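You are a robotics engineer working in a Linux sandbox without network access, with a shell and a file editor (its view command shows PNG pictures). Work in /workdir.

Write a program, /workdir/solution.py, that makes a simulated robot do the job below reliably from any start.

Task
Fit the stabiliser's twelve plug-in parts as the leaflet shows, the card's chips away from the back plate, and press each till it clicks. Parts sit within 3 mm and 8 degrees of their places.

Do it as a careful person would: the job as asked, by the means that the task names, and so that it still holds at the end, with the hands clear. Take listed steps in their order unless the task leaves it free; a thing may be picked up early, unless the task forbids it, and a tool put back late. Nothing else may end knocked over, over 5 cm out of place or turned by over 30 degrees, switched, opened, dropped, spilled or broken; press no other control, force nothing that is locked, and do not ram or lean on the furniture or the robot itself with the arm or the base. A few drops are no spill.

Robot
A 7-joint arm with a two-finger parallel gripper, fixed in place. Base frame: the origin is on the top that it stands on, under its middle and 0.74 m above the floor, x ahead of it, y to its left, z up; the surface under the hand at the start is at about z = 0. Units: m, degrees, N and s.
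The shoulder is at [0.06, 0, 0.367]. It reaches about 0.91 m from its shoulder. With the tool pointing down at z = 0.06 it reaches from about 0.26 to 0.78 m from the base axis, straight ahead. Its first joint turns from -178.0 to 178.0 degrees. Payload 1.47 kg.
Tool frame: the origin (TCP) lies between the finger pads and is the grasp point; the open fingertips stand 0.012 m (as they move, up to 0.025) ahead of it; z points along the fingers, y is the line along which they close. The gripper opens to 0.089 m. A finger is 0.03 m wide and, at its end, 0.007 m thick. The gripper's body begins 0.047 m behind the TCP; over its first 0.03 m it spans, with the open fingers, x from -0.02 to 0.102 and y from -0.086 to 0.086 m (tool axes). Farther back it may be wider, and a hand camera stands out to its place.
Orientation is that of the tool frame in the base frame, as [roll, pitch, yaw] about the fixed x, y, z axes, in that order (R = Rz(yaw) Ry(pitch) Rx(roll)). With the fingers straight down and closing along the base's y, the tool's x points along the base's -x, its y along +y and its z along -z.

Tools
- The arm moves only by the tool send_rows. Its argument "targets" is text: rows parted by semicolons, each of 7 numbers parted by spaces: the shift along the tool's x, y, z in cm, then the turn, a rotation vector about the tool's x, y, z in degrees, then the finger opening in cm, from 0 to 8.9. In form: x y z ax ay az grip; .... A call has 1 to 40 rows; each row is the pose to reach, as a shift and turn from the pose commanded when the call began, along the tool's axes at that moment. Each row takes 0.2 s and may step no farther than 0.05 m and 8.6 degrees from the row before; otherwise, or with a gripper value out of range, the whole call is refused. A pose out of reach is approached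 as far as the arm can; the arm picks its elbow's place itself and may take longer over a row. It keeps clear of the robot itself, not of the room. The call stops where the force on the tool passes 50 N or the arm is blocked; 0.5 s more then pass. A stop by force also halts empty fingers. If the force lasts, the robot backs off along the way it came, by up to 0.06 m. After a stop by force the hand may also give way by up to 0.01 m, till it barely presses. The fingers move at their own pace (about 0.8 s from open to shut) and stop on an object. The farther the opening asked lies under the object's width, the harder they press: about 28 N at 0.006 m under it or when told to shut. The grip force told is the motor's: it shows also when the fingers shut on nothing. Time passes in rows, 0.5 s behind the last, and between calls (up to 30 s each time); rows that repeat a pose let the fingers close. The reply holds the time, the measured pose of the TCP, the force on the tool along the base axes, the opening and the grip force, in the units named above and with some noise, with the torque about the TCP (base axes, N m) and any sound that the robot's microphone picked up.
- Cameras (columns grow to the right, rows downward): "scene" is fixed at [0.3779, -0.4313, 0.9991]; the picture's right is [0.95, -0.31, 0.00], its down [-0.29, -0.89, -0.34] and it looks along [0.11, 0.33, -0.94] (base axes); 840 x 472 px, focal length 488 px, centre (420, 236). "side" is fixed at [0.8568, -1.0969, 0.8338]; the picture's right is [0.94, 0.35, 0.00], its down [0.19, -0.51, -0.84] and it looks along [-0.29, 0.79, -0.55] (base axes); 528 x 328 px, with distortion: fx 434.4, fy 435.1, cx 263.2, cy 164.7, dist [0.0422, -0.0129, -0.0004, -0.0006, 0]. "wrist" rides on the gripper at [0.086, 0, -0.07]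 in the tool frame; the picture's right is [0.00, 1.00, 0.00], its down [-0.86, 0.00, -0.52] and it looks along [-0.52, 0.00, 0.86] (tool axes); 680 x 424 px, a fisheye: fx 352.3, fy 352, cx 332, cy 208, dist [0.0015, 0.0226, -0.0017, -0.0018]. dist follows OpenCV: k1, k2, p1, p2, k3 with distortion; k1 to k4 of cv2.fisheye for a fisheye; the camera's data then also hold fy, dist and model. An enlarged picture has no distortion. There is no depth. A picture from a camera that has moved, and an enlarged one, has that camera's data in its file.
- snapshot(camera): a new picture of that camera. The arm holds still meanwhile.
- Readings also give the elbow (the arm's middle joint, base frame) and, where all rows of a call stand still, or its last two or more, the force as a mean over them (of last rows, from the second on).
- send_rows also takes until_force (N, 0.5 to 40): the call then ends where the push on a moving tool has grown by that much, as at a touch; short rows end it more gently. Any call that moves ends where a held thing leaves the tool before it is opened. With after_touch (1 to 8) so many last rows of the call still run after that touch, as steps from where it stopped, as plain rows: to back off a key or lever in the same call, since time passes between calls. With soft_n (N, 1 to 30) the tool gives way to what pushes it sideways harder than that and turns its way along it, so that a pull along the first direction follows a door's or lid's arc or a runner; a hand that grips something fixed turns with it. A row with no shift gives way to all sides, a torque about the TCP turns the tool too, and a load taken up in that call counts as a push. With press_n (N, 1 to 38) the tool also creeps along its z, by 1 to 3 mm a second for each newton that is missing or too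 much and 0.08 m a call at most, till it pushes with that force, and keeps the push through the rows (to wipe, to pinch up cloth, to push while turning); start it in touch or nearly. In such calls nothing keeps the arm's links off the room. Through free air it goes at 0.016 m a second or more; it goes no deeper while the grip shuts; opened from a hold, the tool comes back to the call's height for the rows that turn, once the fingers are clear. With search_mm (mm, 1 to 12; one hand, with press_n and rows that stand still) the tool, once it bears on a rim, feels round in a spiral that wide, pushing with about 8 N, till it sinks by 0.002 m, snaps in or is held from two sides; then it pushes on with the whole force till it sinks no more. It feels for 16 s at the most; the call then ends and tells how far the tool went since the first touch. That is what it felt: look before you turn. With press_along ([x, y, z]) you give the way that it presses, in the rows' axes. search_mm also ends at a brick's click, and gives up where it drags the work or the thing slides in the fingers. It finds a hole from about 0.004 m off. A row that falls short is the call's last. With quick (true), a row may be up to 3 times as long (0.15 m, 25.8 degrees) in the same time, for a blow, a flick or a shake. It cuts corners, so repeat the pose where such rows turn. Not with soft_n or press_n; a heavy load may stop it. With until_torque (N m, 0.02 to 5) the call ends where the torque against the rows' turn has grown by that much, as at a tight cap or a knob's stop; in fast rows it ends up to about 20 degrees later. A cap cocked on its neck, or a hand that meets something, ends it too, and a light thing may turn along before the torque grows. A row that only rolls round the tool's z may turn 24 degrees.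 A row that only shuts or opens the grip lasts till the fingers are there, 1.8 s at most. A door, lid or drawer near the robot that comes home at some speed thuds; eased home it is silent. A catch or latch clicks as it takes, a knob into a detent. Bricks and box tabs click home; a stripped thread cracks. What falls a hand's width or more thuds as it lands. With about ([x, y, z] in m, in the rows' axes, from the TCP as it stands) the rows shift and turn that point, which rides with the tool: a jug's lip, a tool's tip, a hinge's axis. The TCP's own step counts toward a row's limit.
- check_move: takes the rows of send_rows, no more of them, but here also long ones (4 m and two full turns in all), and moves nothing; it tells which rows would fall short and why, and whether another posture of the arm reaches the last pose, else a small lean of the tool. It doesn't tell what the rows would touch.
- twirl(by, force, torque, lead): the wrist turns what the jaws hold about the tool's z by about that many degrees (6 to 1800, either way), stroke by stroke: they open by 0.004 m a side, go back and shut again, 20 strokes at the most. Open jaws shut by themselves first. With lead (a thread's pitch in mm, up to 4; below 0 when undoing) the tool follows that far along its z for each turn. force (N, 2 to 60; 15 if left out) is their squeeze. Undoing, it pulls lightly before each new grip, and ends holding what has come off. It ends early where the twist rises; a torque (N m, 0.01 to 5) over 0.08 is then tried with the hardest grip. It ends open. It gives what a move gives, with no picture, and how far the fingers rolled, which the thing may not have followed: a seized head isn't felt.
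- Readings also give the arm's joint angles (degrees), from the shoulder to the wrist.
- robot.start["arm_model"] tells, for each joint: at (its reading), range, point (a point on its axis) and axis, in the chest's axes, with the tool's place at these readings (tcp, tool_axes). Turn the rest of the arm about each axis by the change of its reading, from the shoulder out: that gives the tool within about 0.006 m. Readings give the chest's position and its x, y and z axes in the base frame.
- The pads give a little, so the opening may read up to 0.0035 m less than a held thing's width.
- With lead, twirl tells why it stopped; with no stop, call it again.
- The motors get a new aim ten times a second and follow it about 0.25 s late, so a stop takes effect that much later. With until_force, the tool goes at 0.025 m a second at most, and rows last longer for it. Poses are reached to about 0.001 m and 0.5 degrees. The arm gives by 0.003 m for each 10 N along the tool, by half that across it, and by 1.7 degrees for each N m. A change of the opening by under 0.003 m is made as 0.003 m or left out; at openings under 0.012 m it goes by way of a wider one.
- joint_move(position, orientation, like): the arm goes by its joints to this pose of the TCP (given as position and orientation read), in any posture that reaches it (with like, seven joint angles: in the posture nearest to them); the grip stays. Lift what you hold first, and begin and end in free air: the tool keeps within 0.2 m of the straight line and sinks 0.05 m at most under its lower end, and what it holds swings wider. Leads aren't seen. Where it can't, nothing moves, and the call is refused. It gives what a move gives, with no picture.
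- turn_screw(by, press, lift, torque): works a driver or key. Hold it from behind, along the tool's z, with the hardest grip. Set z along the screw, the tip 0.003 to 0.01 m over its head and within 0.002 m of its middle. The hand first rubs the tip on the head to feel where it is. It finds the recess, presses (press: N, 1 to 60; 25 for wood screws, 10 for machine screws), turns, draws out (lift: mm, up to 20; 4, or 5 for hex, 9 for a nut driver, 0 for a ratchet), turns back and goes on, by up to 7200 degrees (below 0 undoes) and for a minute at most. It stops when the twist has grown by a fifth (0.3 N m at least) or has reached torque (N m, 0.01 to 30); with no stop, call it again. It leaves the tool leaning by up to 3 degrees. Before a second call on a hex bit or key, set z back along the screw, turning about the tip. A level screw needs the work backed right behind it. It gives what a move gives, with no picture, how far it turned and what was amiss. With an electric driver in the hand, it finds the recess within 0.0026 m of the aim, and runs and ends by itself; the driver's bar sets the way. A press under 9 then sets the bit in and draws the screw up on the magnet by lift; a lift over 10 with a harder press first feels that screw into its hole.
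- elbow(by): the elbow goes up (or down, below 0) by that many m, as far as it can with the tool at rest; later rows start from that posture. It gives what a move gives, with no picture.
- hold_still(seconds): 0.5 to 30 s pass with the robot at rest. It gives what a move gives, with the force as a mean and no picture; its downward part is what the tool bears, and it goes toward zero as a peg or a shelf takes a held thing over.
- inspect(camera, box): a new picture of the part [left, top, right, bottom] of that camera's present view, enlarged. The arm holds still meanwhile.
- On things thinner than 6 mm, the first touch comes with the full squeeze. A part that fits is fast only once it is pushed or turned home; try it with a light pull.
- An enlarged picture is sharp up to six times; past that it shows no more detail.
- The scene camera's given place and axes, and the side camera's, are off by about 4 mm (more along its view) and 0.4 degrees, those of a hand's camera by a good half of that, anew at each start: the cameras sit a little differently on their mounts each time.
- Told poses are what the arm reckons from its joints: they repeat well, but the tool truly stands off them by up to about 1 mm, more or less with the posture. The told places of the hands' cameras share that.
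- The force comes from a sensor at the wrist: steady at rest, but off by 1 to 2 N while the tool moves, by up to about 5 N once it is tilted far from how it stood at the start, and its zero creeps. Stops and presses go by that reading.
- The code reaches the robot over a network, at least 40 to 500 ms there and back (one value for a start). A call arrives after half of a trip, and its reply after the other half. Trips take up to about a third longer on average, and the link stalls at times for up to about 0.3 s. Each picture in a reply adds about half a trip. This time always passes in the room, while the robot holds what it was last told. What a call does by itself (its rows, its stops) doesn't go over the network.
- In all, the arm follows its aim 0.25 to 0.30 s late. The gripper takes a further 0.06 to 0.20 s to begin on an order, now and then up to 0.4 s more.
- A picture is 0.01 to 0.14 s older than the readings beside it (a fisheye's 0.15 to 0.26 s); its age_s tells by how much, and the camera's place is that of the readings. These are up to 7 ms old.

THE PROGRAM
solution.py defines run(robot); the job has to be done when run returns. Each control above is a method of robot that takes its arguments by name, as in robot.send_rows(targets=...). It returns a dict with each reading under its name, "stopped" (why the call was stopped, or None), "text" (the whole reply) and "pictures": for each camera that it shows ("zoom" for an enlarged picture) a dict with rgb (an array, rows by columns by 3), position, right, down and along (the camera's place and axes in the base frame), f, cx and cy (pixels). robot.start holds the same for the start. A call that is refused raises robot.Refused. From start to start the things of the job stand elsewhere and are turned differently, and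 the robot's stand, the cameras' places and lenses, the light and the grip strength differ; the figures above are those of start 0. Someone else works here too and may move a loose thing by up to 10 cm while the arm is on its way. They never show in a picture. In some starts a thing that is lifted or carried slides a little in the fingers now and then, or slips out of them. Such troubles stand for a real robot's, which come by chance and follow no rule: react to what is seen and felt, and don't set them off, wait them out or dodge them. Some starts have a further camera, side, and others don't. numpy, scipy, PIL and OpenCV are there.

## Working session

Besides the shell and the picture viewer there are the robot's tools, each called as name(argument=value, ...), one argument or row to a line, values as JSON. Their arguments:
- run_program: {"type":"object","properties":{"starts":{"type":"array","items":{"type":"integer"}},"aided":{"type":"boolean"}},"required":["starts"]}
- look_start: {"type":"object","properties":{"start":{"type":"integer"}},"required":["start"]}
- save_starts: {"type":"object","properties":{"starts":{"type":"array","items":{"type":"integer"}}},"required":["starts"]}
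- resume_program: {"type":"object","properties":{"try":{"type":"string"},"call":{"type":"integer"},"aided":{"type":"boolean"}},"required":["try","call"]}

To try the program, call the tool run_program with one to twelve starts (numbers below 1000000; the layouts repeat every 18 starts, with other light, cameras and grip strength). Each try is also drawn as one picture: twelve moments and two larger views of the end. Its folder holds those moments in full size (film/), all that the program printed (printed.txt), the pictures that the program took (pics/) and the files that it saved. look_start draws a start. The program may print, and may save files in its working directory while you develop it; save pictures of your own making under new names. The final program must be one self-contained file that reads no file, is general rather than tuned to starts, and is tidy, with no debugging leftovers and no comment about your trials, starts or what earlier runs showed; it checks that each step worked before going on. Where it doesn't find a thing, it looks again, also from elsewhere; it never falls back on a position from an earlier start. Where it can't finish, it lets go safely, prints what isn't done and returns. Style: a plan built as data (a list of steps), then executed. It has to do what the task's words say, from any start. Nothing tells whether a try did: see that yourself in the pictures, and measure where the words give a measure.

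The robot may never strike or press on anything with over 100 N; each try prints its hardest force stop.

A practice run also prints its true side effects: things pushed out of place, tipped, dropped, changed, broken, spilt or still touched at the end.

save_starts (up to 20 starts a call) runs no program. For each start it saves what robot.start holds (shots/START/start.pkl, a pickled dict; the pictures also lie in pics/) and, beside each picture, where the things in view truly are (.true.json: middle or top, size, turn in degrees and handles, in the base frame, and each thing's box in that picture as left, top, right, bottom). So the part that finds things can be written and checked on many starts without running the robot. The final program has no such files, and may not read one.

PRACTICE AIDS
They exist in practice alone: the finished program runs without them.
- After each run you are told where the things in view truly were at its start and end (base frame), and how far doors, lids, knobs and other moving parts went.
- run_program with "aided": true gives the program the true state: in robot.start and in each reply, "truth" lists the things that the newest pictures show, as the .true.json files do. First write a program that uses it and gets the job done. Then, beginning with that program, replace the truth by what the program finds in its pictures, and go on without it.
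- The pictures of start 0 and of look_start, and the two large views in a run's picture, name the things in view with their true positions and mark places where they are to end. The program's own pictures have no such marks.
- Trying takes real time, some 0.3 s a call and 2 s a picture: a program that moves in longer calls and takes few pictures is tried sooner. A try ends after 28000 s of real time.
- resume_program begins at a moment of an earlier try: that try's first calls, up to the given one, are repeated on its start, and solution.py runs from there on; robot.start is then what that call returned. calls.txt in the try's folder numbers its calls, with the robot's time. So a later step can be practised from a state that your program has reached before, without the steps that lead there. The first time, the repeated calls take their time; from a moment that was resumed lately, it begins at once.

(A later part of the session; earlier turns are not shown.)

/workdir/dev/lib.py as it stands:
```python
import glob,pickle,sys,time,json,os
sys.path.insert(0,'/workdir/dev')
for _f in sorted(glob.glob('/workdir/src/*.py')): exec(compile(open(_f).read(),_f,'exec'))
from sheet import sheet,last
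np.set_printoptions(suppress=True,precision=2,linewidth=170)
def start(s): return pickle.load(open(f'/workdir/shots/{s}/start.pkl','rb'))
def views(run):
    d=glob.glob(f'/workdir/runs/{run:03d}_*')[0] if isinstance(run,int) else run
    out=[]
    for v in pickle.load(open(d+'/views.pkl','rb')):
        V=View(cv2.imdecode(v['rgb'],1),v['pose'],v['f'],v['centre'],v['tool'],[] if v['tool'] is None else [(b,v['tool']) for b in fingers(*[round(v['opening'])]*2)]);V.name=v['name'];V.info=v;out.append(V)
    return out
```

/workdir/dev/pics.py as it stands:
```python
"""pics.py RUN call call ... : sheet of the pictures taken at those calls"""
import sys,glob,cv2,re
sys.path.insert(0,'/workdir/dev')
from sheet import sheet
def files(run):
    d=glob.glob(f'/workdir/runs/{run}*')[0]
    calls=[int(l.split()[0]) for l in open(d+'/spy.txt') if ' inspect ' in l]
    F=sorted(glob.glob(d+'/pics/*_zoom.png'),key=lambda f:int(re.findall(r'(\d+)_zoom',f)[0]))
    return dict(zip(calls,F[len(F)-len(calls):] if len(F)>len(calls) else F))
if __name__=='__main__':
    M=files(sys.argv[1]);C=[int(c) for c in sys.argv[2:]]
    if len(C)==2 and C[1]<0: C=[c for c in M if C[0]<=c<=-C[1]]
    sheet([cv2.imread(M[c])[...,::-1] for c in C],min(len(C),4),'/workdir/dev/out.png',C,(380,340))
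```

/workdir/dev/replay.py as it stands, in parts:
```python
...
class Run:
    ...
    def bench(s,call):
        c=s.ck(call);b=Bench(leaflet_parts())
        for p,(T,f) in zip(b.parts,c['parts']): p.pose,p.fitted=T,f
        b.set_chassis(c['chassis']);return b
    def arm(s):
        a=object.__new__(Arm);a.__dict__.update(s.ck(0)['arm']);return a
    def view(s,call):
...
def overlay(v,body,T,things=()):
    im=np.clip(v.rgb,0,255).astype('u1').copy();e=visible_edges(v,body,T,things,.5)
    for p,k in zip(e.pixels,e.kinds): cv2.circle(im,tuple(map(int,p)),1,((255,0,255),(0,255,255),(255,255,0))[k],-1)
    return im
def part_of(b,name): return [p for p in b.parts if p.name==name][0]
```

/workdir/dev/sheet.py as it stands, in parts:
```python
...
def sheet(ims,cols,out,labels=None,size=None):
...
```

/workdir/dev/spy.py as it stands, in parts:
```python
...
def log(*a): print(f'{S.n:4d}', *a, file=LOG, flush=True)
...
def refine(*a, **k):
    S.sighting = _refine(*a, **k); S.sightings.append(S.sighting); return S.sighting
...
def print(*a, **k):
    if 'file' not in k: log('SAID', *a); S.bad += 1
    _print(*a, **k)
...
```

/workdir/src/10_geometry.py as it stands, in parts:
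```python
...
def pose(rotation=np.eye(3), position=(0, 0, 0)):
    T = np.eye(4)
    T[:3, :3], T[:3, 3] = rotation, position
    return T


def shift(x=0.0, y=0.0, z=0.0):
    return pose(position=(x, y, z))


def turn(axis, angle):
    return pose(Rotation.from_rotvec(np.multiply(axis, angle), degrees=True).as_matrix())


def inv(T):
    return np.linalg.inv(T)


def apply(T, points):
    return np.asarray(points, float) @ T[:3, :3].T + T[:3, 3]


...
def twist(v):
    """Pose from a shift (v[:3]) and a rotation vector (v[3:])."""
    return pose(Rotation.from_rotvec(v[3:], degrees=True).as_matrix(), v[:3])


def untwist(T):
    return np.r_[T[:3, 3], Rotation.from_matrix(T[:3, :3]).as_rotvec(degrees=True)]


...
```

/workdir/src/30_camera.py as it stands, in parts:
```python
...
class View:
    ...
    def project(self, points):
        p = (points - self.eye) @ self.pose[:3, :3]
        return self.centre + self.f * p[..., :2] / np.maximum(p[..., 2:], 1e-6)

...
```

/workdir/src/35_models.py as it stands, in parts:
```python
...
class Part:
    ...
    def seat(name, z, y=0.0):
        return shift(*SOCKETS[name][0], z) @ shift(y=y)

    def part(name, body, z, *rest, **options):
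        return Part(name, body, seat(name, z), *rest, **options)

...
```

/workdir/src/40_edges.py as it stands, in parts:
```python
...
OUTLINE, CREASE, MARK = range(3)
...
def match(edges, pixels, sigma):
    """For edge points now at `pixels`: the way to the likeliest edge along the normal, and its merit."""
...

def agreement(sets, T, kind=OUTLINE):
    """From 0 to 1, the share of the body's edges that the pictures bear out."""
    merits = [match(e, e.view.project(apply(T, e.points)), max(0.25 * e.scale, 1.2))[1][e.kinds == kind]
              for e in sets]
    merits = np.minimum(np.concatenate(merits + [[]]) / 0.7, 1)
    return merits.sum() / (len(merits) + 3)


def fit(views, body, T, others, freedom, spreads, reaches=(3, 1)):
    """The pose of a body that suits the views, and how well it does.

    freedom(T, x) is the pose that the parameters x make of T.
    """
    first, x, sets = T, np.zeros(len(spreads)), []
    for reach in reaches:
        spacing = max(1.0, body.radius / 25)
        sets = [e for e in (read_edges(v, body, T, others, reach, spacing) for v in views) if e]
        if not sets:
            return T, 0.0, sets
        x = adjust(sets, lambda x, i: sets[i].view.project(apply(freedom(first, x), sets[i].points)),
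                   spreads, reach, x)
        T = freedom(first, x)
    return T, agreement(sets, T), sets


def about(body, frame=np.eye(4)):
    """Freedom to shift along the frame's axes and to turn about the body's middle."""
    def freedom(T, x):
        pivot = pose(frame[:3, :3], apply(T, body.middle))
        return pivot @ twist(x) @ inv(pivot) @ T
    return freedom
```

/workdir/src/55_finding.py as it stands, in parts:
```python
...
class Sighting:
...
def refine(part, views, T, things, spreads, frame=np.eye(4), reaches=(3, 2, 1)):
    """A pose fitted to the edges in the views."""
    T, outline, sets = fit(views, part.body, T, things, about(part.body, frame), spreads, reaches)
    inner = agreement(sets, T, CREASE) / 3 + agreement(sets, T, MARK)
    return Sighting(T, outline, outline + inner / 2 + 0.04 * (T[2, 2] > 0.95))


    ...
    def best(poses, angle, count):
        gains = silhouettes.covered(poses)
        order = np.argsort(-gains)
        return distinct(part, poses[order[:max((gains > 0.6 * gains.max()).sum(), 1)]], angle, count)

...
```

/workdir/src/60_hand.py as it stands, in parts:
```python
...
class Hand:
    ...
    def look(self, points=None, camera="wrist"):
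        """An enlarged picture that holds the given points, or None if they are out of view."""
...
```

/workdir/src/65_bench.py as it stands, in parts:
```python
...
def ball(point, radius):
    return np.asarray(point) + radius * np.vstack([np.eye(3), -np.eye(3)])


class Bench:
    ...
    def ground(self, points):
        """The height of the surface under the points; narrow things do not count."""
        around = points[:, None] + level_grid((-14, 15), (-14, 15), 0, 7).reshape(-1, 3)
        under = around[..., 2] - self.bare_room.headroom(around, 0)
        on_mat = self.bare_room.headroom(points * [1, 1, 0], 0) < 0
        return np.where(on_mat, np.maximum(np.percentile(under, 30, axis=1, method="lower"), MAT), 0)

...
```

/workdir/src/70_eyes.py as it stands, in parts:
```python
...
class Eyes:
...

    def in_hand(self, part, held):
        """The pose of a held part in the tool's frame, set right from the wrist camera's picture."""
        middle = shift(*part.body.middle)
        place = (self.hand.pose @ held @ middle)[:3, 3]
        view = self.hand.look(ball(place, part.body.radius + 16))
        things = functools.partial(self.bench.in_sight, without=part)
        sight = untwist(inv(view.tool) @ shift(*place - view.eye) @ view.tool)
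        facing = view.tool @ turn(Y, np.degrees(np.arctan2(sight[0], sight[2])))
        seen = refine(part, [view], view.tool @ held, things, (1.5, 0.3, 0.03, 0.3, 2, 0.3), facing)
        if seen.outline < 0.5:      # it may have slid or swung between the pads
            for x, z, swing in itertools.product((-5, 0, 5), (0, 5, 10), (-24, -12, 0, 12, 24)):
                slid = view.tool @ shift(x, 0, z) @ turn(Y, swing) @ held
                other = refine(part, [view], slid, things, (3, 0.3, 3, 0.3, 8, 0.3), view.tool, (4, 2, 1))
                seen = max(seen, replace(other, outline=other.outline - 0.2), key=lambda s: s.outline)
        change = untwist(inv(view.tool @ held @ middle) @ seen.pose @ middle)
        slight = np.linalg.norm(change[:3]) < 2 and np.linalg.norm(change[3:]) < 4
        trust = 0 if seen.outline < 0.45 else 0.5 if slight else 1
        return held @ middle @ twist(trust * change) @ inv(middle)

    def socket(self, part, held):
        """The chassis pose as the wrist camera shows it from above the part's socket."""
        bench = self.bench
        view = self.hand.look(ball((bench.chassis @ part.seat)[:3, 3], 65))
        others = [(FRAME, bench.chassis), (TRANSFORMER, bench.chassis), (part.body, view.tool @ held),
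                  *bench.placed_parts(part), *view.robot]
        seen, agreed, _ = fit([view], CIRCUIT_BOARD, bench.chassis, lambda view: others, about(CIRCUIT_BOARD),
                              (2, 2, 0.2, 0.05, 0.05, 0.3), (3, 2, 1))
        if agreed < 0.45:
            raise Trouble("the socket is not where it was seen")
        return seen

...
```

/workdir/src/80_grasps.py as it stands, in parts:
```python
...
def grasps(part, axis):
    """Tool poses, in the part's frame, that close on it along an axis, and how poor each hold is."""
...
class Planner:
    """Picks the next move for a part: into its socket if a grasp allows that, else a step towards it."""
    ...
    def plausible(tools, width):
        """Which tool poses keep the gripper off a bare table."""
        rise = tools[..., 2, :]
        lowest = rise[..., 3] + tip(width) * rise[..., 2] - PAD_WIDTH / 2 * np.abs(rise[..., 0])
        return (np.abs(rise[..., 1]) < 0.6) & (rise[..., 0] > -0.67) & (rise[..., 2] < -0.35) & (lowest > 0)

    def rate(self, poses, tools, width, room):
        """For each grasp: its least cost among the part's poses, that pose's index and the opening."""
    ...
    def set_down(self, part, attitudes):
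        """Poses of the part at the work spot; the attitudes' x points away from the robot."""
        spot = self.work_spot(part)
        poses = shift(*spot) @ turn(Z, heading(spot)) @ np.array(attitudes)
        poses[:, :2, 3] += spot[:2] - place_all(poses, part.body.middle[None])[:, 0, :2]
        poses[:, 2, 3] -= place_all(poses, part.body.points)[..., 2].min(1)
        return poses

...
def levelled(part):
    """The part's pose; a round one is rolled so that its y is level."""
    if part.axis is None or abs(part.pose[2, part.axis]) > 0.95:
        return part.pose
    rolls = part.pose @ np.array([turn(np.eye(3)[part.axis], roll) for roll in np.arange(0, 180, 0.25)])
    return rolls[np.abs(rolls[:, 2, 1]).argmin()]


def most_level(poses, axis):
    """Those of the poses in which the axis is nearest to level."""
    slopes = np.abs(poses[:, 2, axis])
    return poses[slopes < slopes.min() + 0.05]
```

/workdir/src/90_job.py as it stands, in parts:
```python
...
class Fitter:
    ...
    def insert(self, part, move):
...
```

View /workdir/runs/023_start18/film.png

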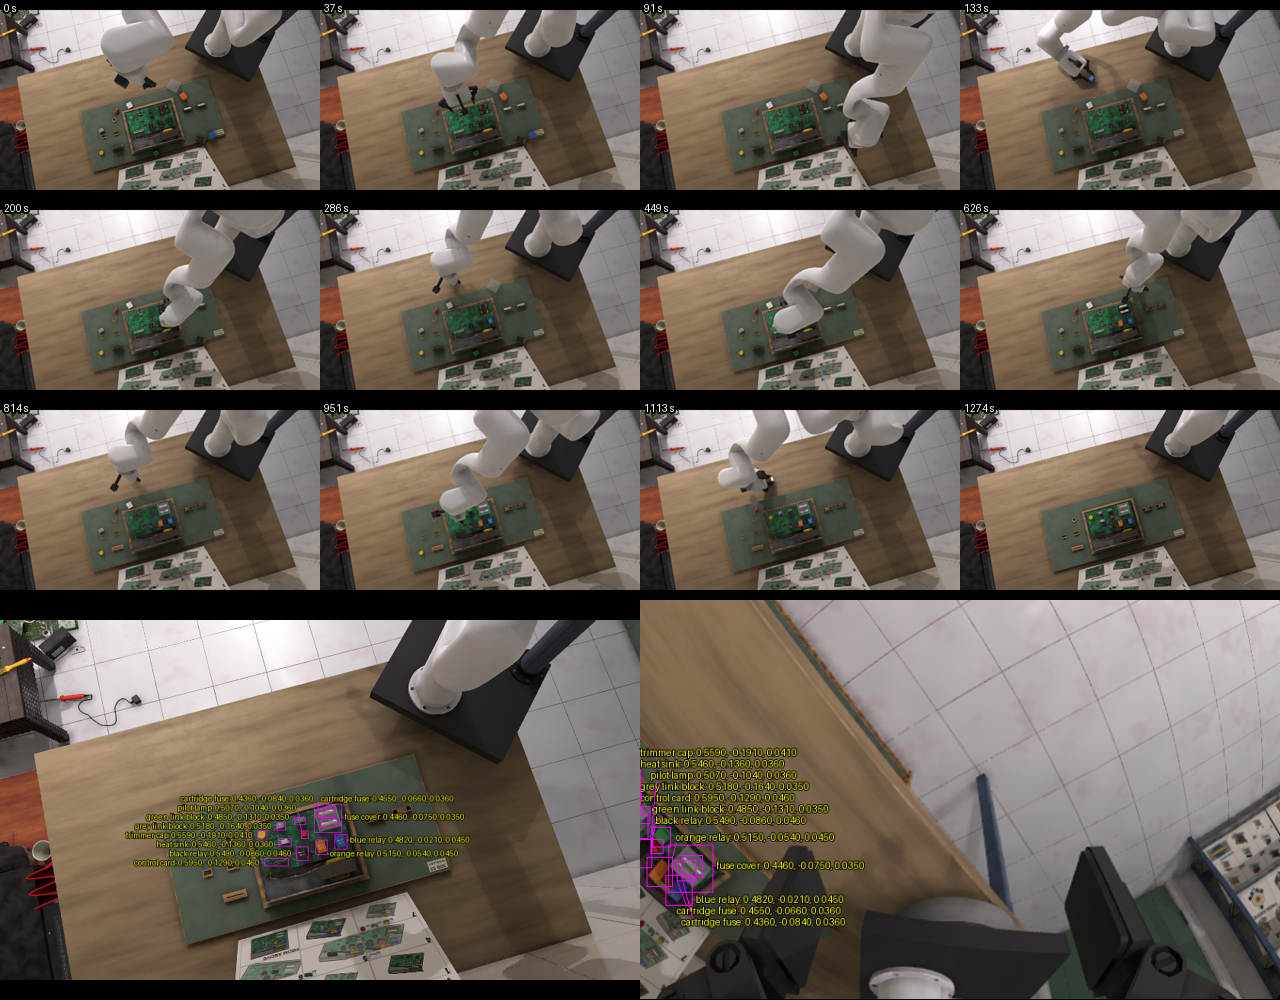

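```bash
cd /workdir; awk '($1>=229 && $1<=294) || ($1>=478 && $1<=499)' runs/023_start19/log.txt | cut -c1-170; awk '($1>=244 && $1<=263) || ($1>=484 && $1<=498)' runs/023_start19/spy.txt | cut -c1-170
```

```text
 229  study True ['0.97/1.15/0.61', '0.84/1.02/0.10'] at [  -0.5 -249.9   18.5] up [ 0  0 10] truth-est [ 0.9 -0.3  0.2]
 229  move seat cost 0.2 w 21 16 16 lean -1 0 tip [-0.   0.  12.5]
 233  glance 0.80 [ 0.1  0.1 -0.2]
 239  picked 21.3 24N
 247  in hand 0.49 [0.2 0.1 0.2] 0.4 0.76 [-3.9  0.5  3.3] -1.7 used [-3.8  0.5  3.3] truth-est [3.2 4.  4.4]
 248  socket [ 0.4  0.1 -0.1 -0.   0.   0.4]
 253    *  F=[-3.2, 0.4, 23.8] w=20.7/23.6   
 254    *  F=[1.4, -0.7, 2.9] w=20.7/24.6   
 254  release; off seat [-3.  -2.   3.3] [ 1.4 -0.7  2.9]
 256  press home
 260    *  F=[4.3, -6.7, 28.9] w=0.0/19.2   
 261    *  F=[0.5, 0.2, 0.8] w=0.0/19.3   
 263 SAID black relay: it does not click home
 265 BLACK RELAY real 183
 272  study True ['0.90/1.07/0.11', '0.77/0.94/-0.09'] at [ 5.5  4.5 52.3] up [ 0  0 10] truth-est [ 0.6  0.1 -0.3]
 272  move seat cost 0.5 w 28 16 16 lean -1 0 tip [ 0.  -0.  17.5]
 276  glance 0.66 [ 0.1 -0.2 -0.1]
 283  picked 27.9 24N
 286  in hand 0.41 [ 0.4 -0.3  0.4] 0.5 0.65 [-0.8 -0.4  1.3] -0.2 used [0. 0. 0.] truth-est [ 0.6  0.5 -0.2]
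 287  socket [ 0.4  0.3 -0.4 -0.  -0.  -0. ]
 290    *  F=[-0.4, 0.7, 1.2] w=27.9/23.9 snap sank [0.0002, 0.0, -0.0059]
 290  release; off seat [ 0.7  0.9 -0.1] [-0.4  0.7  1.2]
 294  seated True 0.74 [-0.8  0.6 -1.3 -0.1  0.8  0.3] truth-est [ 1.6  1.1 -0. ]
 294 REAR FUSE real 207
 478  study True ['0.93/1.05/0.91', '0.92/1.05/0.78'] at [  -0.5 -249.7    6. ] up [  0 -10   0] truth-est [ 0.7 -0.4  0.6]
 478  move upright cost 9.2 w 22 16 16 lean 59 -30 tip [ -0.  -10.4   9. ]
 482  glance 0.84 [ 0.3 -0.3 -0.1]
 487  picked 22.4 24N
 488 SAID green link block: the arm fell short of its aim
 493  in hand 0.82 [0.5 0.2 0.5] -0.2 used [0.3 0.1 0.3] truth-est [0.6 0.1 0.6]
 495  release; at [   8.  -179.9  -21.6] [0.3 0.1 1.6]
 499 GREEN LINK BLOCK real 341
244 joint_move  {} t=438.7 p=[ 547.6 -157.8  143.9] F=[0.4, 0.1, -0.3] w=21.3/23.4   
245 send_rows 5 {} t=440.4 p=[ 547.4 -157.8   84.2] F=[0.4, -0.1, 0.0] w=21.3/23.9   
246 hold_still  {'seconds': 0.5} t=441.4 p=[ 547.4 -157.8   83.4] F=[0.5, -0.1, 0.0] w=21.3/23.4   
247 inspect {'camera': 'wrist', 'box': [239, 211, 422, 380]}
248 inspect {'camera': 'wrist', 'box': [216, 124, 447, 341]}
249 send_rows 2 {'until_force': 5} t=444.7 p=[ 550.  -156.1   77.1] F=[0.6, 0.2, 0.0] w=21.3/24.2   
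250 send_rows 2 {} t=445.7 p=[ 549.5 -154.7   78.3] F=[0.3, 0.0, 0.0] w=21.3/23.8   
251 send_rows 2 {} t=446.8 p=[ 550.1 -155.1   77.9] F=[0.3, 0.1, -0.1] w=21.3/24.2   
252 send_rows 8 {'until_force': 4} t=449.0 p=[ 550.1 -155.9   70.9] F=[0.3, 0.1, 0.4] w=20.7/23.7  stopped in row 8: the force on the tool changed by as much as was asked
253 send_rows 8 {'press_n': 24, 'soft_n': 3} t=451.2 p=[ 551.1 -156.7   70.6] F=[-3.2, 0.4, 23.8] w=20.7/23.6   
254 send_rows 5 {'press_n': 1} t=452.8 p=[ 546.5 -154.7   71.2] F=[1.4, -0.7, 2.9] w=20.7/24.6   
255 send_rows 2 {} t=454.1 p=[ 545.7 -154.3   69.9] F=[0.5, -0.5, 0.0] w=36.9/0.0   
256 send_rows 5 {} t=455.7 p=[ 545.7 -154.8  114.5] F=[0.6, 0.1, 0.3] w=36.9/0.1   
257 send_rows 2 {} t=456.8 p=[ 546.8 -158.   114.8] F=[0.3, 0.0, 0.3] w=0.0/19.1   
258 hold_still  {'seconds': 0.5} t=457.9 p=[ 546.9 -158.1  114.9] F=[0.2, 0.1, 0.3] w=0.0/19.3   
259 send_rows 14 {'until_force': 3} t=461.1 p=[ 547.  -158.7   95.2] F=[0.3, 0.0, 0.9] w=0.0/19.3  stopped in row 13: the force on the tool changed by as much as was aske
260 send_rows 8 {'press_n': 32, 'soft_n': 3} t=463.3 p=[ 558.6 -170.3   94.3] F=[4.3, -6.7, 28.9] w=0.0/19.2   
261 send_rows 5 {'press_n': 1} t=464.9 p=[ 545.8 -161.2   95.5] F=[0.5, 0.2, 0.8] w=0.0/19.3   
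262 send_rows 5 {} t=466.5 p=[ 545.7 -161.2  140.6] F=[0.6, 0.4, 0.4] w=0.0/19.7   
263 send_rows 2 {} t=468.1 p=[ 545.7 -161.2  140.4] F=[0.3, 0.0, 0.4] w=59.7/0.1   
484 send_rows 8 {'until_force': 5} t=813.2 p=[ 343.  -331.4   31.6] F=[-0.3, -0.8, -0.1] w=37.6/0.0   
485 send_rows 4 {'until_force': 3} t=814.7 p=[ 343.  -331.6   29.8] F=[-0.2, -0.7, 0.1] w=37.6/0.1   
486 send_rows 2 {} t=816.1 p=[ 343.  -331.6   29.7] F=[-0.2, -0.7, 0.0] w=22.4/24.2   
487 send_rows 5 {} t=817.7 p=[ 342.7 -331.5   55.4] F=[-0.1, -0.9, -0.2] w=22.4/24.0   
488 send_rows 20 {} t=821.4 p=[ 327.3 -436.6   52. ] F=[0.3, -0.3, 0.7] w=22.4/23.7   
489 send_rows 5 {} t=823.0 p=[ 327.  -436.5   76.3] F=[0.1, 0.0, 0.2] w=22.4/24.0   
490 send_rows 30 {} t=829.8 p=[ 376.  -342.4   57.4] F=[0.1, 0.0, 0.4] w=22.4/24.2   
491 joint_move  {} t=831.1 p=[ 375.5 -342.4   56.4] F=[0.4, 0.2, 0.2] w=22.4/23.7   
492 hold_still  {'seconds': 0.5} t=832.2 p=[ 375.8 -342.2   56.3] F=[0.1, 0.0, 0.3] w=22.4/24.5   
493 inspect {'camera': 'wrist', 'box': [262, 223, 393, 363]}
494 send_rows 5 {'until_force': 4} t=834.0 p=[ 376.1 -342.6   40. ] F=[0.1, 0.1, 0.4] w=22.4/24.3   
495 send_rows 27 {'until_force': 2} t=836.6 p=[ 376.1 -342.8   36.9] F=[0.3, 0.1, 1.6] w=22.4/24.2  stopped in row 10: the force on the tool changed by as much as was ask
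496 send_rows 2 {} t=838.1 p=[ 376.1 -342.8   36.9] F=[0.1, 0.1, 0.4] w=34.4/0.0   
497 send_rows 5 {} t=839.7 p=[ 380.1 -337.7   81.2] F=[0.1, 0.0, 0.2] w=34.4/0.0   
498 send_rows 2 {} t=840.9 p=[ 380.2 -337.7   81.3] F=[0.0, 0.2, 0.2] w=40.5/0.1   
```

```bash
cd /workdir; grep -E "in hand|seated|release; off" runs/023_start19/log.txt | cut -c1-150; awk '($1>=92 && $1<=101)|| ($1>=250 && $1<=263)' runs/023_start18/spy.txt | cut -c1-170
```

```text
  67  in hand 0.72 [ 0.2 -0.   0.2] 0.2 used [0.1 0.  0.1] truth-est [-0.6 -0.   0.3]
  97  in hand 0.78 [0.  0.  0.1] -0.1 used [0. 0. 0.] truth-est [0.3 0.9 0.9]
 101  release; off seat [-0.5  0.4 -1. ] [-0.3  0.3  1.2]
 105  seated True 0.97 [-0.2 -0.4 -1.3 -0.5  0.   0.6] truth-est [ 0.7  1.  -0. ]
 130  in hand 0.80 [0.  0.  0.1] 0.4 used [0. 0. 0.] truth-est [0.1 0.1 0.1]
 156  in hand 0.61 [-0.  -0.1 -0. ] -0.3 used [-0. -0. -0.] truth-est [0.1 1.  0.3]
 165  release; off seat [-0.3 -0.2 -0.9] [ 6.7 -0.6  3.1]
 169  seated True 0.93 [-0.1 -0.4 -0.6  0.   0.1 -0.3] truth-est [ 0.6  0.  -0. ]
 193  in hand 0.70 [ 0.1 -0.   0.1] 0.5 used [ 0. -0.  0.] truth-est [0.9 0.2 1. ]
 219  in hand 0.74 [ 0.3 -0.   0.4] 1.1 used [ 0.2 -0.   0.2] truth-est [ 0.8 -0.1  0.5]
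 247  in hand 0.49 [0.2 0.1 0.2] 0.4 0.76 [-3.9  0.5  3.3] -1.7 used [-3.8  0.5  3.3] truth-est [3.2 4.  4.4]
 254  release; off seat [-3.  -2.   3.3] [ 1.4 -0.7  2.9]
 286  in hand 0.41 [ 0.4 -0.3  0.4] 0.5 0.65 [-0.8 -0.4  1.3] -0.2 used [0. 0. 0.] truth-est [ 0.6  0.5 -0.2]
 290  release; off seat [ 0.7  0.9 -0.1] [-0.4  0.7  1.2]
 294  seated True 0.74 [-0.8  0.6 -1.3 -0.1  0.8  0.3] truth-est [ 1.6  1.1 -0. ]
 313  in hand 0.43 [-0.1 -0.1 -0. ] -0.2 0.70 [-3.  0.  3.] -20.8 used [-2.9  0.1  3. ] truth-est [1.7 2.3 2.8]
 318  release; off seat [ 0.  -0.6 -2.9] [ 3.6 -0.8  2.6]
 329  seated True 0.67 [-0.1 -0.4 -1.7 -0.  -0.6 -0.3] truth-est [0.4 1.  0.3]
 349  in hand 0.48 [0.2 0.  0.2] -0.1 0.81 [-2.5  0.   2.7] -19.9 used [-2.5  0.   2.7] truth-est [2.3 1.6 2.5]
 354  release; off seat [-0.1 -0.8 -1.6] [ 2.6 -1.   2.7]
 358  seated True 0.64 [ 0.2  0.1 -0.9 -0.   0.5 -0.3] truth-est [0.8 0.3 1.3]
 379  in hand 0.67 [-0.2 -0.2 -0.1] 0.4 used [-0.1 -0.1 -0.1] truth-est [1.1 0.2 0.7]
 386  release; off seat [-0.2  0.1 -1.3] [ 5.3 -2.5  2.4]
 393  seated True 0.67 [-0.3  0.  -1.2 -0.1  0.1  0.1] truth-est [0.6 0.1 0.3]
 413  in hand 0.80 [-0.1  0.2 -0.1] 0.5 used [-0.   0.1 -0. ] truth-est [ 1.5 -0.3  0.3]
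 417  release; off seat [-0.8  0.6 -0.3] [-0.9  0.2  1. ]
 421  seated True 0.83 [ 0.7  0.1  2.  -1.5 -0.3  0.2] truth-est [ 1.2  0.4 -0.1]
 468  in hand 0.72 [0.3 0.1 0.3] 1.5 used [0.1 0.  0.1] truth-est [0.7 0.9 0.4]
 493  in hand 0.82 [0.5 0.2 0.5] -0.2 used [0.3 0.1 0.3] truth-est [0.6 0.1 0.6]
 518  in hand 0.76 [-0.3 -0.1 -0.2] 1.6 used [-0.1 -0.1 -0.1] truth-est [ 1.5  0.7 -0.2]
 541  in hand 0.60 [0.1 0.  0.1] -0.7 used [ 0.1 -0.   0.1] truth-est [0.7 0.  0.6]
 568  in hand 0.74 [0.2 0.  0.3] -0.3 used [ 0.1 -0.   0.1] truth-est [ 0.8  0.  -0.2]
 591  in hand 0.87 [0.4 0.5 0.4] -0.3 used [0.2 0.2 0.2] truth-est [ 0.8  1.  -0.6]
 596  release; off seat [ 0.5  0.1 -0.3] [ 3.7 -2.7  4. ]
 608  seated False 0.00 [ 0.2  0.   0.1 -0.  -0.3 -0.3] truth-est [0.8 0.7 0.3]
 629  seated True 0.90 [ 0.2  0.5  0.2 -0.1  0.   0. ] truth-est [ 0.8 -0.3  0.3]
 648  in hand 0.81 [0.  0.2 0.1] -0.2 used [0.  0.1 0. ] truth-est [0.7 0.1 0.8]
 673  in hand 0.67 [0.2 0.1 0.2] -0.7 used [0.1 0.  0.1] truth-est [-0.4  0.4 -0.4]
 678  release; off seat [1.4 0.  0.2] [ 6.4 -3.   3.6]
 682  seated True 0.86 [ 0.1  0.2 -0.1 -0.1  1.4  0. ] truth-est [ 0.8 -0.1  0.3]
 705  in hand 0.76 [-0.2  0.1 -0.1] 0.1 used [-0.1  0.  -0.1] truth-est [-0.1  0.4  0.7]
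 710  release; off seat [ 3.1  1.1 -4.2] [ 5.  -3.2  2.3]
 714  seated True 0.95 [ 0.7  0.   0.6  0.   0.2 -0.3] truth-est [ 1.1 -0.4  0.8]
 734  in hand 0.73 [ 0.2 -0.   0.2] 5.6 used [ 0.3 -0.1  0.2] truth-est [ 0.3  0.1 -0.4]
92 inspect {'camera': 'wrist', 'box': [203, 118, 449, 351]}
93 send_rows 3 {'until_force': 5} t=177.9 p=[481.4 -19.5  73.4] F=[0.4, 0.0, -0.3] w=20.9/27.7   
94 send_rows 2 {} t=179.2 p=[482.  -20.5  73.6] F=[0.5, 0.4, -0.2] w=20.9/27.5   
95 send_rows 2 {} t=180.5 p=[480.7 -20.3  73.3] F=[0.2, 0.2, -0.3] w=20.9/27.7   
96 send_rows 8 {'until_force': 4} t=182.6 p=[481.6 -19.9  69. ] F=[0.5, 0.4, 0.3] w=20.9/27.9  stopped in row 6: the force on the tool changed by as much as was asked 
97 send_rows 8 {'press_n': 24, 'search_mm': 4} t=200.0 p=[481.  -20.2  66.5] F=[-0.4, -0.9, 8.5] w=20.9/27.6   [-0.0007, -0.0003, -0.0021]
98 send_rows 5 {'press_n': 1} t=201.9 p=[480.9 -20.1  66.6] F=[1.8, -1.2, 3.3] w=20.9/28.0   
99 send_rows 8 {'press_n': 24, 'soft_n': 3} t=204.4 p=[481.8 -19.9  62.9] F=[-1.6, -1.1, 21.8] w=20.9/27.8 snap  
100 send_rows 5 {'press_n': 1} t=206.3 p=[481.7 -19.8  62.9] F=[6.3, -0.1, 1.8] w=20.9/27.7   
101 send_rows 2 {} t=208.4 p=[481.7 -19.9  62.9] F=[0.5, 0.4, -0.1] w=36.7/0.1   
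250 inspect {'camera': 'wrist', 'box': [191, 126, 461, 389]}
251 send_rows 3 {'until_force': 5} t=511.9 p=[450.7 -69.6  72.8] F=[0.2, 0.1, -0.3] w=37.9/27.5   
252 send_rows 2 {} t=513.1 p=[451.6 -68.8  72.5] F=[0.5, 0.2, -0.3] w=37.9/27.8   
253 send_rows 2 {} t=514.4 p=[450.7 -69.1  73.9] F=[0.6, 0.3, -0.3] w=37.9/27.9   
254 send_rows 8 {'until_force': 4} t=517.1 p=[451.8 -69.1  64.5] F=[1.7, 0.7, -1.0] w=37.9/27.8  stopped in row 8: the force on the tool changed by as much as was asked 
255 send_rows 8 {'press_n': 24, 'soft_n': 3} t=519.6 p=[452.  -68.8  60.7] F=[-2.7, 1.1, 24.2] w=37.9/28.2   
256 send_rows 5 {'press_n': 1} t=521.5 p=[451.9 -68.8  60.8] F=[5.0, -0.3, 3.8] w=37.9/27.8   
257 send_rows 2 {} t=523.6 p=[451.9 -68.8  60.8] F=[0.7, 0.2, 0.0] w=54.0/0.1   
258 send_rows 5 {} t=525.5 p=[447.9 -68.3 103.3] F=[0.7, 0.2, -0.5] w=54.0/0.0   
259 send_rows 11 {} t=528.7 p=[455.2 -65.1  92.1] F=[0.4, 0.1, 0.1] w=0.0/22.6   
260 hold_still  {'seconds': 0.5} t=530.0 p=[455.2 -65.5  92.4] F=[0.6, 0.3, 0.2] w=0.0/23.1   
261 send_rows 14 {'until_force': 3} t=533.8 p=[455.6 -65.5  67.8] F=[0.1, 0.7, 1.0] w=0.0/22.8  stopped in row 14: the force on the tool changed by as much as was asked 
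262 send_rows 8 {'press_n': 32, 'soft_n': 3} t=536.3 p=[455.1 -65.9  65.2] F=[-0.7, -0.4, 26.3] w=0.0/21.4 snap  
263 send_rows 5 {'press_n': 1} t=538.1 p=[448.9 -64.3  65.3] F=[0.7, 0.0, 2.4] w=0.0/22.1   
```

```bash
cd /workdir; sed -i 's/points \* \[1, 1, 0\], 0) < 0/points * [1, 1, 0], 0) < -5/' src/65_bench.py
cat > dev/h1.py <<'E'
from replay import *
def cases(runs):
    out=[]
    for run in runs:
        R=Run(run);name=None;L=open(R.d+'/log.txt').readlines()
        for i,l in enumerate(L):
            m=re.match(r'\s*(\d+) ([A-Z ]+) real',l)
            if m: name=m.group(2).lower()
            if ' in hand' in l and ' socket' in L[i+1]:
                c=int(l.split()[0]);b=R.bench(c);p=part_of(b,name);v=R.view(c);p.pose=None
                c0=[shift(z=p.travel+12)@b.chassis@p.seat@s for s in p.spins]
                T=c0[0]
                out.append((run,c,b,p,v,inv(v.tool)@T))
    return out
if __name__=='__main__':
    ims=[];names=[]
    for run,c,b,p,v,held in cases(['023_start19']):
        things=functools.partial(b.in_sight,without=p)
        s=refine(p,[v],v.tool@held,things,(1,1,1,.3,.3,.3))
        ims.append(overlay(v,p.body,s.pose,things(v)));names.append('%d %.2f'%(c,s.outline))
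    sheet(ims,4,'/workdir/dev/out.png',names,(380,340))
E
cd dev; timeout 200 python3 -u h1.py
```

```text
(no output)
```

View /workdir/dev/out.png

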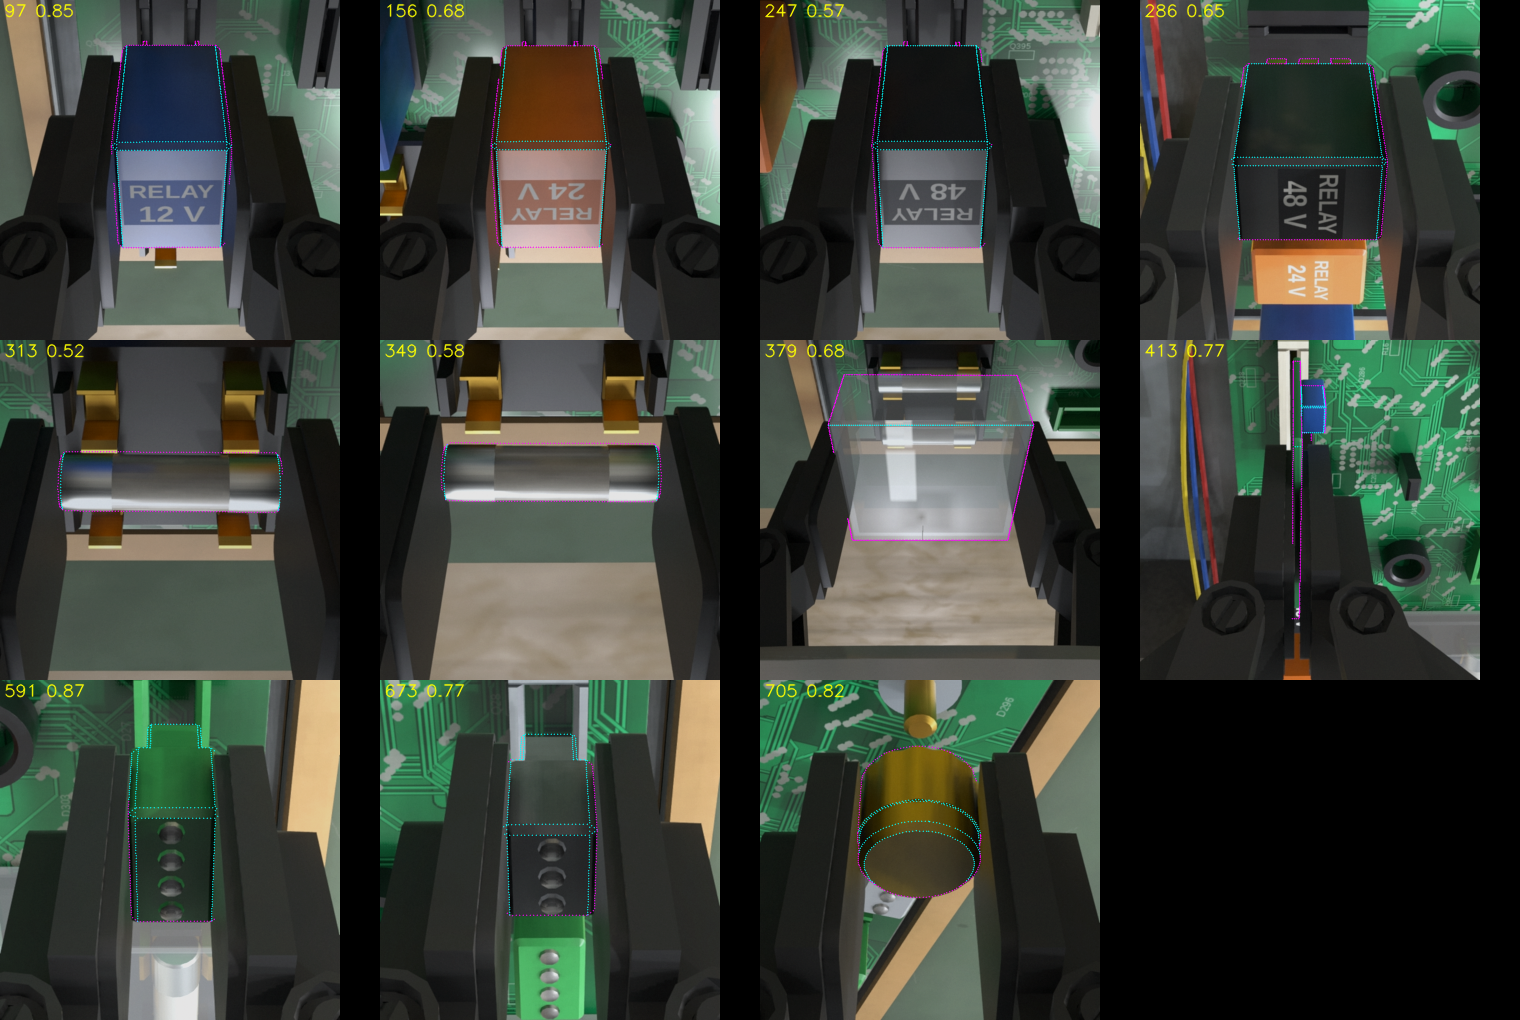

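```bash
cd /workdir; python3 - <<'E'
def sub(f,a,b,n=1):
    s=open(f).read();assert s.count(a)>=1,(f,a);open(f,'w').write(s.replace(a,b) if n==0 else s.replace(a,b,n))
def between(f,a,b,new):
    s=open(f).read();i=s.index(a);j=s.index(b,i) if b else len(s);open(f,'w').write(s[:i]+new+s[j:])
open('dev/ed.py','w').write('''def sub(f,a,b,n=1):
    f='/workdir/src/'+[x for x in __import__('os').listdir('/workdir/src') if x.startswith(f)][0]
    s=open(f).read();assert s.count(a)>=1,(f,a);open(f,'w').write(s.replace(a,b) if n==0 else s.replace(a,b,n))
def between(f,a,b,new):
    f='/workdir/src/'+[x for x in __import__('os').listdir('/workdir/src') if x.startswith(f)][0]
    s=open(f).read();i=s.index(a);j=s.index(b,i) if b else len(s);open(f,'w').write(s[:i]+new+s[j:])
''')
between('src/40_edges.py','def agreement(','def fit(','''def agreement(sets, T, weight=lambda edges: edges.kinds == OUTLINE):
    """From 0 to 1, the share of the body's edges, as weighted, that the pictures bear out."""
    shown, total = 0, 3
    for e in sets:
        merits = match(e, e.view.project(apply(T, e.points)), max(0.25 * e.scale, 1.2))[1]
        shown += (np.minimum(merits / 0.7, 1) * weight(e)).sum()
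        total += weight(e).sum()
    return shown / total


''')
sub('src/55_finding.py','agreement(sets, T, CREASE) / 3 + agreement(sets, T, MARK)','agreement(sets, T, lambda e: e.kinds == CREASE) / 3 + agreement(sets, T, lambda e: e.kinds == MARK)')
between('src/70_eyes.py','    def in_hand(','    def socket(','''    def in_hand(self, part, held):
        """The pose of a held part in the tool's frame, set right from the wrist camera's picture."""
        view = self.hand.look(ball(apply(self.hand.pose @ held, part.body.middle), part.body.radius + 16))
        return between_pads(part, view, held, functools.partial(self.bench.in_sight, without=part))

''')
open('src/55_finding.py','a').write('''

def between_pads(part, view, held, things):
    """Where a held part is in the tool's frame: it may have slid or swung, but not towards a pad."""
    middle = apply(held, part.body.middle)
    sight = middle - apply(inv(view.tool), view.eye)
    facing = shift(*middle) @ turn(Y, np.degrees(np.arctan2(sight[0], sight[2])))
    swings = (0,) if part.axis is not None and abs(held[1, part.axis]) > 0.9 else (0, -12, 12, -24, 24)

    def moved(change):
        return facing @ twist(change) @ inv(facing) @ held

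    def attempt(slide, swing):
        T, _, sets = fit([view], part.body, view.tool @ moved([slide, 0, 0, 0, swing, 0]), things,
                         about(part.body, view.tool @ facing), (1.5, 0.3, 0.03, 0.3, 3, 0.3), (2, 1))
        change = untwist(inv(view.tool @ facing) @ T @ inv(held) @ facing)
        telling = agreement(sets, T, lambda e: e.normals[:, 1] ** 2 * np.where(e.kinds == CREASE, 0.5, 1))
        return telling - min(abs(change[0]) / 20, 0.1) - abs(change[4]) / 150, change

    score, change = attempt(0, 0)
    if score < 0.7:
        score, change = max((attempt(*guess) for guess in itertools.product((0, -3, 3, -6, 6, -9, 9), swings)),
                            key=lambda found: found[0])
    slight = abs(change[0]) < 1.2 and abs(change[4]) < 3
    return moved(change * (0 if score < 0.3 else 0.5 if slight else 1))
''')
E
cat > dev/h2.py <<'E'
from h1 import *
np.set_printoptions(precision=1)
rng=np.random.default_rng(0)
for run,c,b,p,v,held in cases(['023_start19','023_start18']):
    things=functools.partial(b.in_sight,without=p);m=p.body.middle
    out=[];t=time.time()
    ref=between_pads(p,v,held,things)
    def d(h): 
        e=apply(h,m)-apply(ref,m);return '%5.1f%5.1f%6.1f'%(e[0],e[2],untwist(h@inv(ref))[4])
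    out.append(d(held))
    for dx,dz,sw in ((0,-4,0),(0,-8,0),(0,-3,10),(2,0,-15)):
        piv=shift(*apply(ref,m));h=shift(dx,0,dz)@piv@turn(Y,sw)@inv(piv)@ref
        out.append(d(between_pads(p,v,h,things)))
    print(c,f'{p.name:17s}',' |'.join(out),'%.1f'%(time.time()-t))
E
cd dev; timeout 500 python3 -u h2.py
```

```text
97 blue relay         -0.1 -0.1  -0.0 |  2.1 -2.0 -10.0 |  3.4 -4.5  -2.2 |  1.5 -1.6  12.3 |  1.0 -0.9  -7.1 3.8
156 orange relay        0.0  0.0   0.2 |  1.6 -2.4  -1.4 |  3.3 -4.7  -2.4 |  1.4 -1.6  15.8 |  2.4  0.4 -25.6 4.6
247 black relay        -0.2 -0.2  -0.1 |  2.5 -1.6   1.3 |  4.7 -3.2   2.4 |  1.5 -1.6  15.8 |  1.3 -0.7   0.7 3.6
286 black relay        -0.2 -0.2  -0.2 |  2.0 -2.2  -6.9 |  3.9 -4.3 -10.6 |  1.4 -1.7  -7.0 |  0.9 -1.0  -4.7 5.0
313 rear fuse           6.1  5.3   0.0 |  2.0 -1.9  -0.2 |  4.0 -3.8  -0.2 |  1.5 -1.4   9.7 |  1.0 -1.0 -14.6 0.5
349 front fuse          0.1  0.1   0.0 | -5.6 -9.1   0.4 |  5.9 -2.4  -0.1 | -6.2 -8.5  10.0 |  2.1  0.1 -15.4 0.5
379 fuse cover         -0.1 -0.1  -0.3 |  2.2 -1.8   1.4 |  4.6 -3.3   0.6 | -0.2 -3.2   9.8 |  5.1  2.8 -25.3 2.1
413 control card       -0.5 -0.4  -3.2 |  1.9 -2.3   1.4 |  3.2 -5.1  -1.4 |  1.6 -1.7   2.0 |  2.9  0.7 -37.9 3.5
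591 green link block   -0.2 -0.2   0.1 |  2.4 -1.8   1.3 |  4.5 -3.8   2.6 |  1.8 -1.4   6.1 |  1.2 -0.7   0.5 2.8
673 grey link block    -0.3 -0.2   0.4 |  2.5 -1.7   0.9 |  4.6 -3.6   2.3 |  2.0 -1.1  10.3 |  1.2 -0.7   0.1 2.6
705 trimmer cap         0.0  0.0  -0.0 |  1.5 -2.6  -2.4 |  4.1 -4.1   1.9 |  1.3 -1.8   6.7 |  1.0 -0.9 -18.5 2.6
91 blue relay         -0.1 -0.1  -0.5 |  1.9 -2.1  14.3 |  3.3 -4.5  -2.0 |  1.5 -1.5  12.2 |  1.2 -0.7  -2.7 4.1
153 orange relay        0.3  0.3   1.1 |  1.5 -2.5  17.3 |  3.4 -4.4  21.1 |  1.1 -1.9  14.1 |  2.1  0.1 -24.3 3.0
223 black relay        -0.1 -0.1  -0.1 |  2.4 -1.6   1.2 |  4.6 -3.1   2.4 |  4.6  1.5  10.8 |  8.6  6.2 -14.9 4.9
249 rear fuse           0.1  0.1   0.5 |  2.0 -2.2  -0.4 |  3.9 -4.2  -0.8 |  1.7 -1.5  10.0 |  2.2  0.2 -15.2 0.6
287 front fuse          0.1  0.1  -0.3 |  1.9 -2.3  -0.1 |  3.9 -4.5   0.9 |  1.4 -1.8  10.2 |  0.7 -1.0 -14.2 0.5
317 fuse cover         -0.0 -0.0  -0.5 |  2.6 -1.4  -0.2 |  4.5 -3.2   0.9 | -0.1 -3.1   9.3 |  1.7 -0.3  -1.6 2.1
351 control card       -0.2 -0.2  -3.6 |  2.1 -2.2   2.7 |  3.2 -5.1  -1.9 |  0.5 -2.6  23.2 |  1.6 -0.3 -11.8 3.6
424 green link block   -0.3 -0.2   0.1 |  2.4 -1.7   1.2 |  4.5 -3.5   2.6 |  1.8 -1.3   6.0 |  1.2 -0.7  -5.0 2.7
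482 grey link block    -0.0 -0.0  -0.0 |  2.2 -1.9   1.4 |  4.3 -3.7   2.7 |  1.8 -1.4   7.7 |  1.0 -0.9   0.7 2.5
518 trimmer cap        -0.1 -0.1  -0.3 |  2.1 -2.0  -9.7 |  4.0 -4.0 -13.3 |  1.8 -1.4   2.6 |  1.0 -0.9  -6.7 2.5
599 heat sink          -0.1 -0.1  -0.1 |  2.3 -1.8   1.0 |  4.4 -3.5   2.4 |  1.8 -1.3   1.1 |  1.4 -0.5   6.2 3.3
654 pilot lamp         -0.3 -0.3   0.0 |  2.0 -2.1  -1.3 |  3.8 -4.2  -2.2 |  1.6 -1.5  -1.0 |  1.1 -0.8  -0.6 2.2
```

```bash
cd /workdir/dev; python3 - <<'E'
from ed import *
between('55','def between_pads',None,'''def between_pads(part, view, held, things):
    """Where a held part is in the tool's frame: it may have slid down between the pads."""
    sight = apply(held, part.body.middle) - apply(inv(view.tool), view.eye)
    facing = view.tool @ turn(Y, np.degrees(np.arctan2(sight[0], sight[2])))

    def attempt(slide):
        guess = shift(z=-slide) @ view.tool @ held
        T, _, sets = fit([view], part.body, guess, things, about(part.body, facing),
                         (1, 0.3, 0.03, 0.3, 1, 0.3), (2, 1))
        telling = agreement(sets, T, lambda e: e.normals[:, 1] ** 2 * np.where(e.kinds == CREASE, 0.5, 1))
        trust = 0.5 if telling > 0.35 else 0
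        return telling - 0.15 * (slide > 0) - np.abs(T - guess)[:3, 3].max() / 20, \\
            inv(view.tool) @ guess @ twist(trust * untwist(inv(guess) @ T))

    return max(map(attempt, range(0, 14, 2)), key=lambda found: found[0])[1]
''')
E
cat > h2.py <<'E'
from h1 import *
np.set_printoptions(precision=1)
for run,c,b,p,v,held in cases(['023_start19','023_start18']):
    things=functools.partial(b.in_sight,without=p);m=p.body.middle
    out=[];t=time.time()
    def d(h): 
        e=apply(h,m)-apply(held,m);return '%5.1f%5.1f%6.1f'%(e[0],e[2],untwist(h@inv(held))[4])
    for dx,dz,sw in ((0,0,0),(0,-3,0),(0,-7,0),(0,-5,6)):
        piv=shift(*apply(held,m));h=shift(dx,0,dz)@piv@turn(Y,sw)@inv(piv)@held
        out.append(d(between_pads(p,v,h,things)))
    print(c,f'{p.name:17s}',' |'.join(out),'%.1f'%(time.time()-t))
E
timeout 500 python3 -u h2.py
cat > /tmp/a.py <<'E'
import sys
sys.path.insert(0,'/workdir/dev')
from replay import *
R=Run('023_start19');arm=R.arm()
for name,call in (('green link block',523),('green link block',384)):
    if call==384: R=Run('023_start18');arm=R.arm()
    b=R.bench(call);p=part_of(b,name);P=Planner(arm,b);print(p.pose.round(2))
    room=b.room(p);upright = P.set_down(p, [turn(Z, yaw) for yaw in range(0, 360, 30)])
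    m=P.best(p,upright,room,180,30);print(m and (m.cost,m.width))
    for axis in p.widths:
        starts=most_level(levelled(p)@p.spins,axis);tools,cost=grasps(p,axis);w=p.widths[axis]
        use = P.plausible(starts[:, None] @ tools, w).any(0) & P.plausible(upright[:,None]@tools, w).any(0)
        if use.any():
            take=P.rate(starts,tools[use],w,room)[0];leave=P.rate(upright,tools[use],w,room)[0]
            print(axis,use.sum(),np.isfinite(take).sum(),np.isfinite(leave).sum(),np.isfinite(take+leave).sum())
E
timeout 100 python3 -u /tmp/a.py
```

```text
97 blue relay          0.1  0.1   0.0 | -0.1  0.9   0.1 | -0.1  0.8   0.1 | -0.1  0.8   4.9 0.7
156 orange relay       -0.0 -0.0  -0.2 | -0.2  0.8  -0.1 | -0.2  0.8  -0.1 | -0.2  0.8   4.7 0.7
247 black relay         0.2  0.2   0.1 | -0.1  0.9  -0.0 | -0.1  0.9  -0.0 | -0.1  0.9   4.8 0.8
286 black relay         0.2  0.2   0.2 | -0.1  0.9  -0.1 | -0.1  0.9  -0.1 | -0.6  2.5   5.3 0.8
313 rear fuse           0.0  0.0  -0.0 | -0.3 -3.3  -0.0 |  0.3 -6.7  -0.0 | -0.1 -5.1   5.9 0.3
349 front fuse         -0.1 -0.1  -0.0 |  0.3 -2.7  -0.0 |  0.6 -1.0  -0.0 |  0.4 -1.0   6.0 0.3
379 fuse cover          0.1  0.1   0.3 |  0.1  0.8   0.2 |  0.6  0.9  -0.7 |  0.6  1.0   6.0 0.4
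413 control card        0.1  0.1   0.3 |  0.7 -2.4   0.2 |  0.2 -0.8   0.2 |  0.7 -0.4   6.1 0.6
591 green link block    0.2  0.2  -0.1 | -0.1  0.9  -0.3 | -0.1  0.9  -0.3 | -0.1  0.9   5.4 0.6
673 grey link block     0.3  0.2  -0.4 | -0.0  1.0  -0.6 | -0.0  1.0  -0.6 |  0.1  1.0   5.9 0.5
705 trimmer cap        -0.0 -0.0   0.0 |  0.2  0.5  -0.0 |  0.8  0.3  -0.1 |  0.7 -1.1   6.1 0.5
91 blue relay          0.1  0.1   0.5 | -0.2  0.8   0.4 | -0.2  0.8   0.4 |  0.3 -0.6   5.4 0.7
153 orange relay       -0.3 -0.2   0.1 |  0.0 -1.0   0.9 |  0.0 -1.0   0.9 | -0.5  0.5   3.9 0.7
223 black relay         0.1  0.1   0.1 | -0.2  0.8  -0.1 | -0.2  0.8  -0.1 | -0.2  0.8   4.8 0.7
249 rear fuse          -0.1 -0.1  -0.1 |  0.3 -2.7   0.0 | -0.3  0.7  -0.1 | -0.3  0.7   5.9 0.4
287 front fuse         -0.1 -0.1   0.0 | -0.4  0.7  -0.0 | -0.3  0.7  -0.0 | -0.4  0.7   6.0 0.3
317 fuse cover          0.0  0.0   0.5 |  0.4 -0.8   0.9 |  0.6 -0.9   1.0 | -0.1 -5.1   6.0 0.4
351 control card       -0.1 -0.1   0.0 |  0.5 -2.6  -0.1 |  0.1 -0.9   0.0 |  0.5 -0.6   6.0 0.6
424 green link block    0.3  0.2  -0.1 | -0.0  1.0  -0.3 | -0.0  1.0  -0.3 | -0.1  1.0   5.4 0.5
482 grey link block     0.0  0.0   0.0 | -0.2  0.8  -0.1 | -0.2  0.7  -0.1 |  0.3 -0.7   6.5 0.5
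518 trimmer cap         0.1  0.1   0.3 | -0.7  0.9  -0.1 | -1.2  1.0  -0.3 | -0.9  1.0   6.0 0.5
599 heat sink           0.1  0.1   0.1 |  0.3 -0.7   0.2 |  0.3 -0.7   0.2 | -0.0  0.9   5.8 0.7
654 pilot lamp          0.3  0.3  -0.0 |  0.0  1.1   0.1 | -0.4  2.6   0.5 |  0.2 -4.8   5.9 0.5
[[  -0.96   -0.     -0.27  364.37]
 [  -0.27    0.      0.96 -342.26]
 [  -0.      1.     -0.      7.14]
 [   0.      0.      0.      1.  ]]
(np.float64(3.937421934205222), 22)
0 48 10 34 6
[[   0.99    0.     -0.15  392.11]
 [   0.15    0.      0.99 -299.49]
 [   0.     -1.      0.      6.57]
 [   0.      0.      0.      1.  ]]
(np.float64(5.188525837944112), 22)
0 42 6 28 2
```

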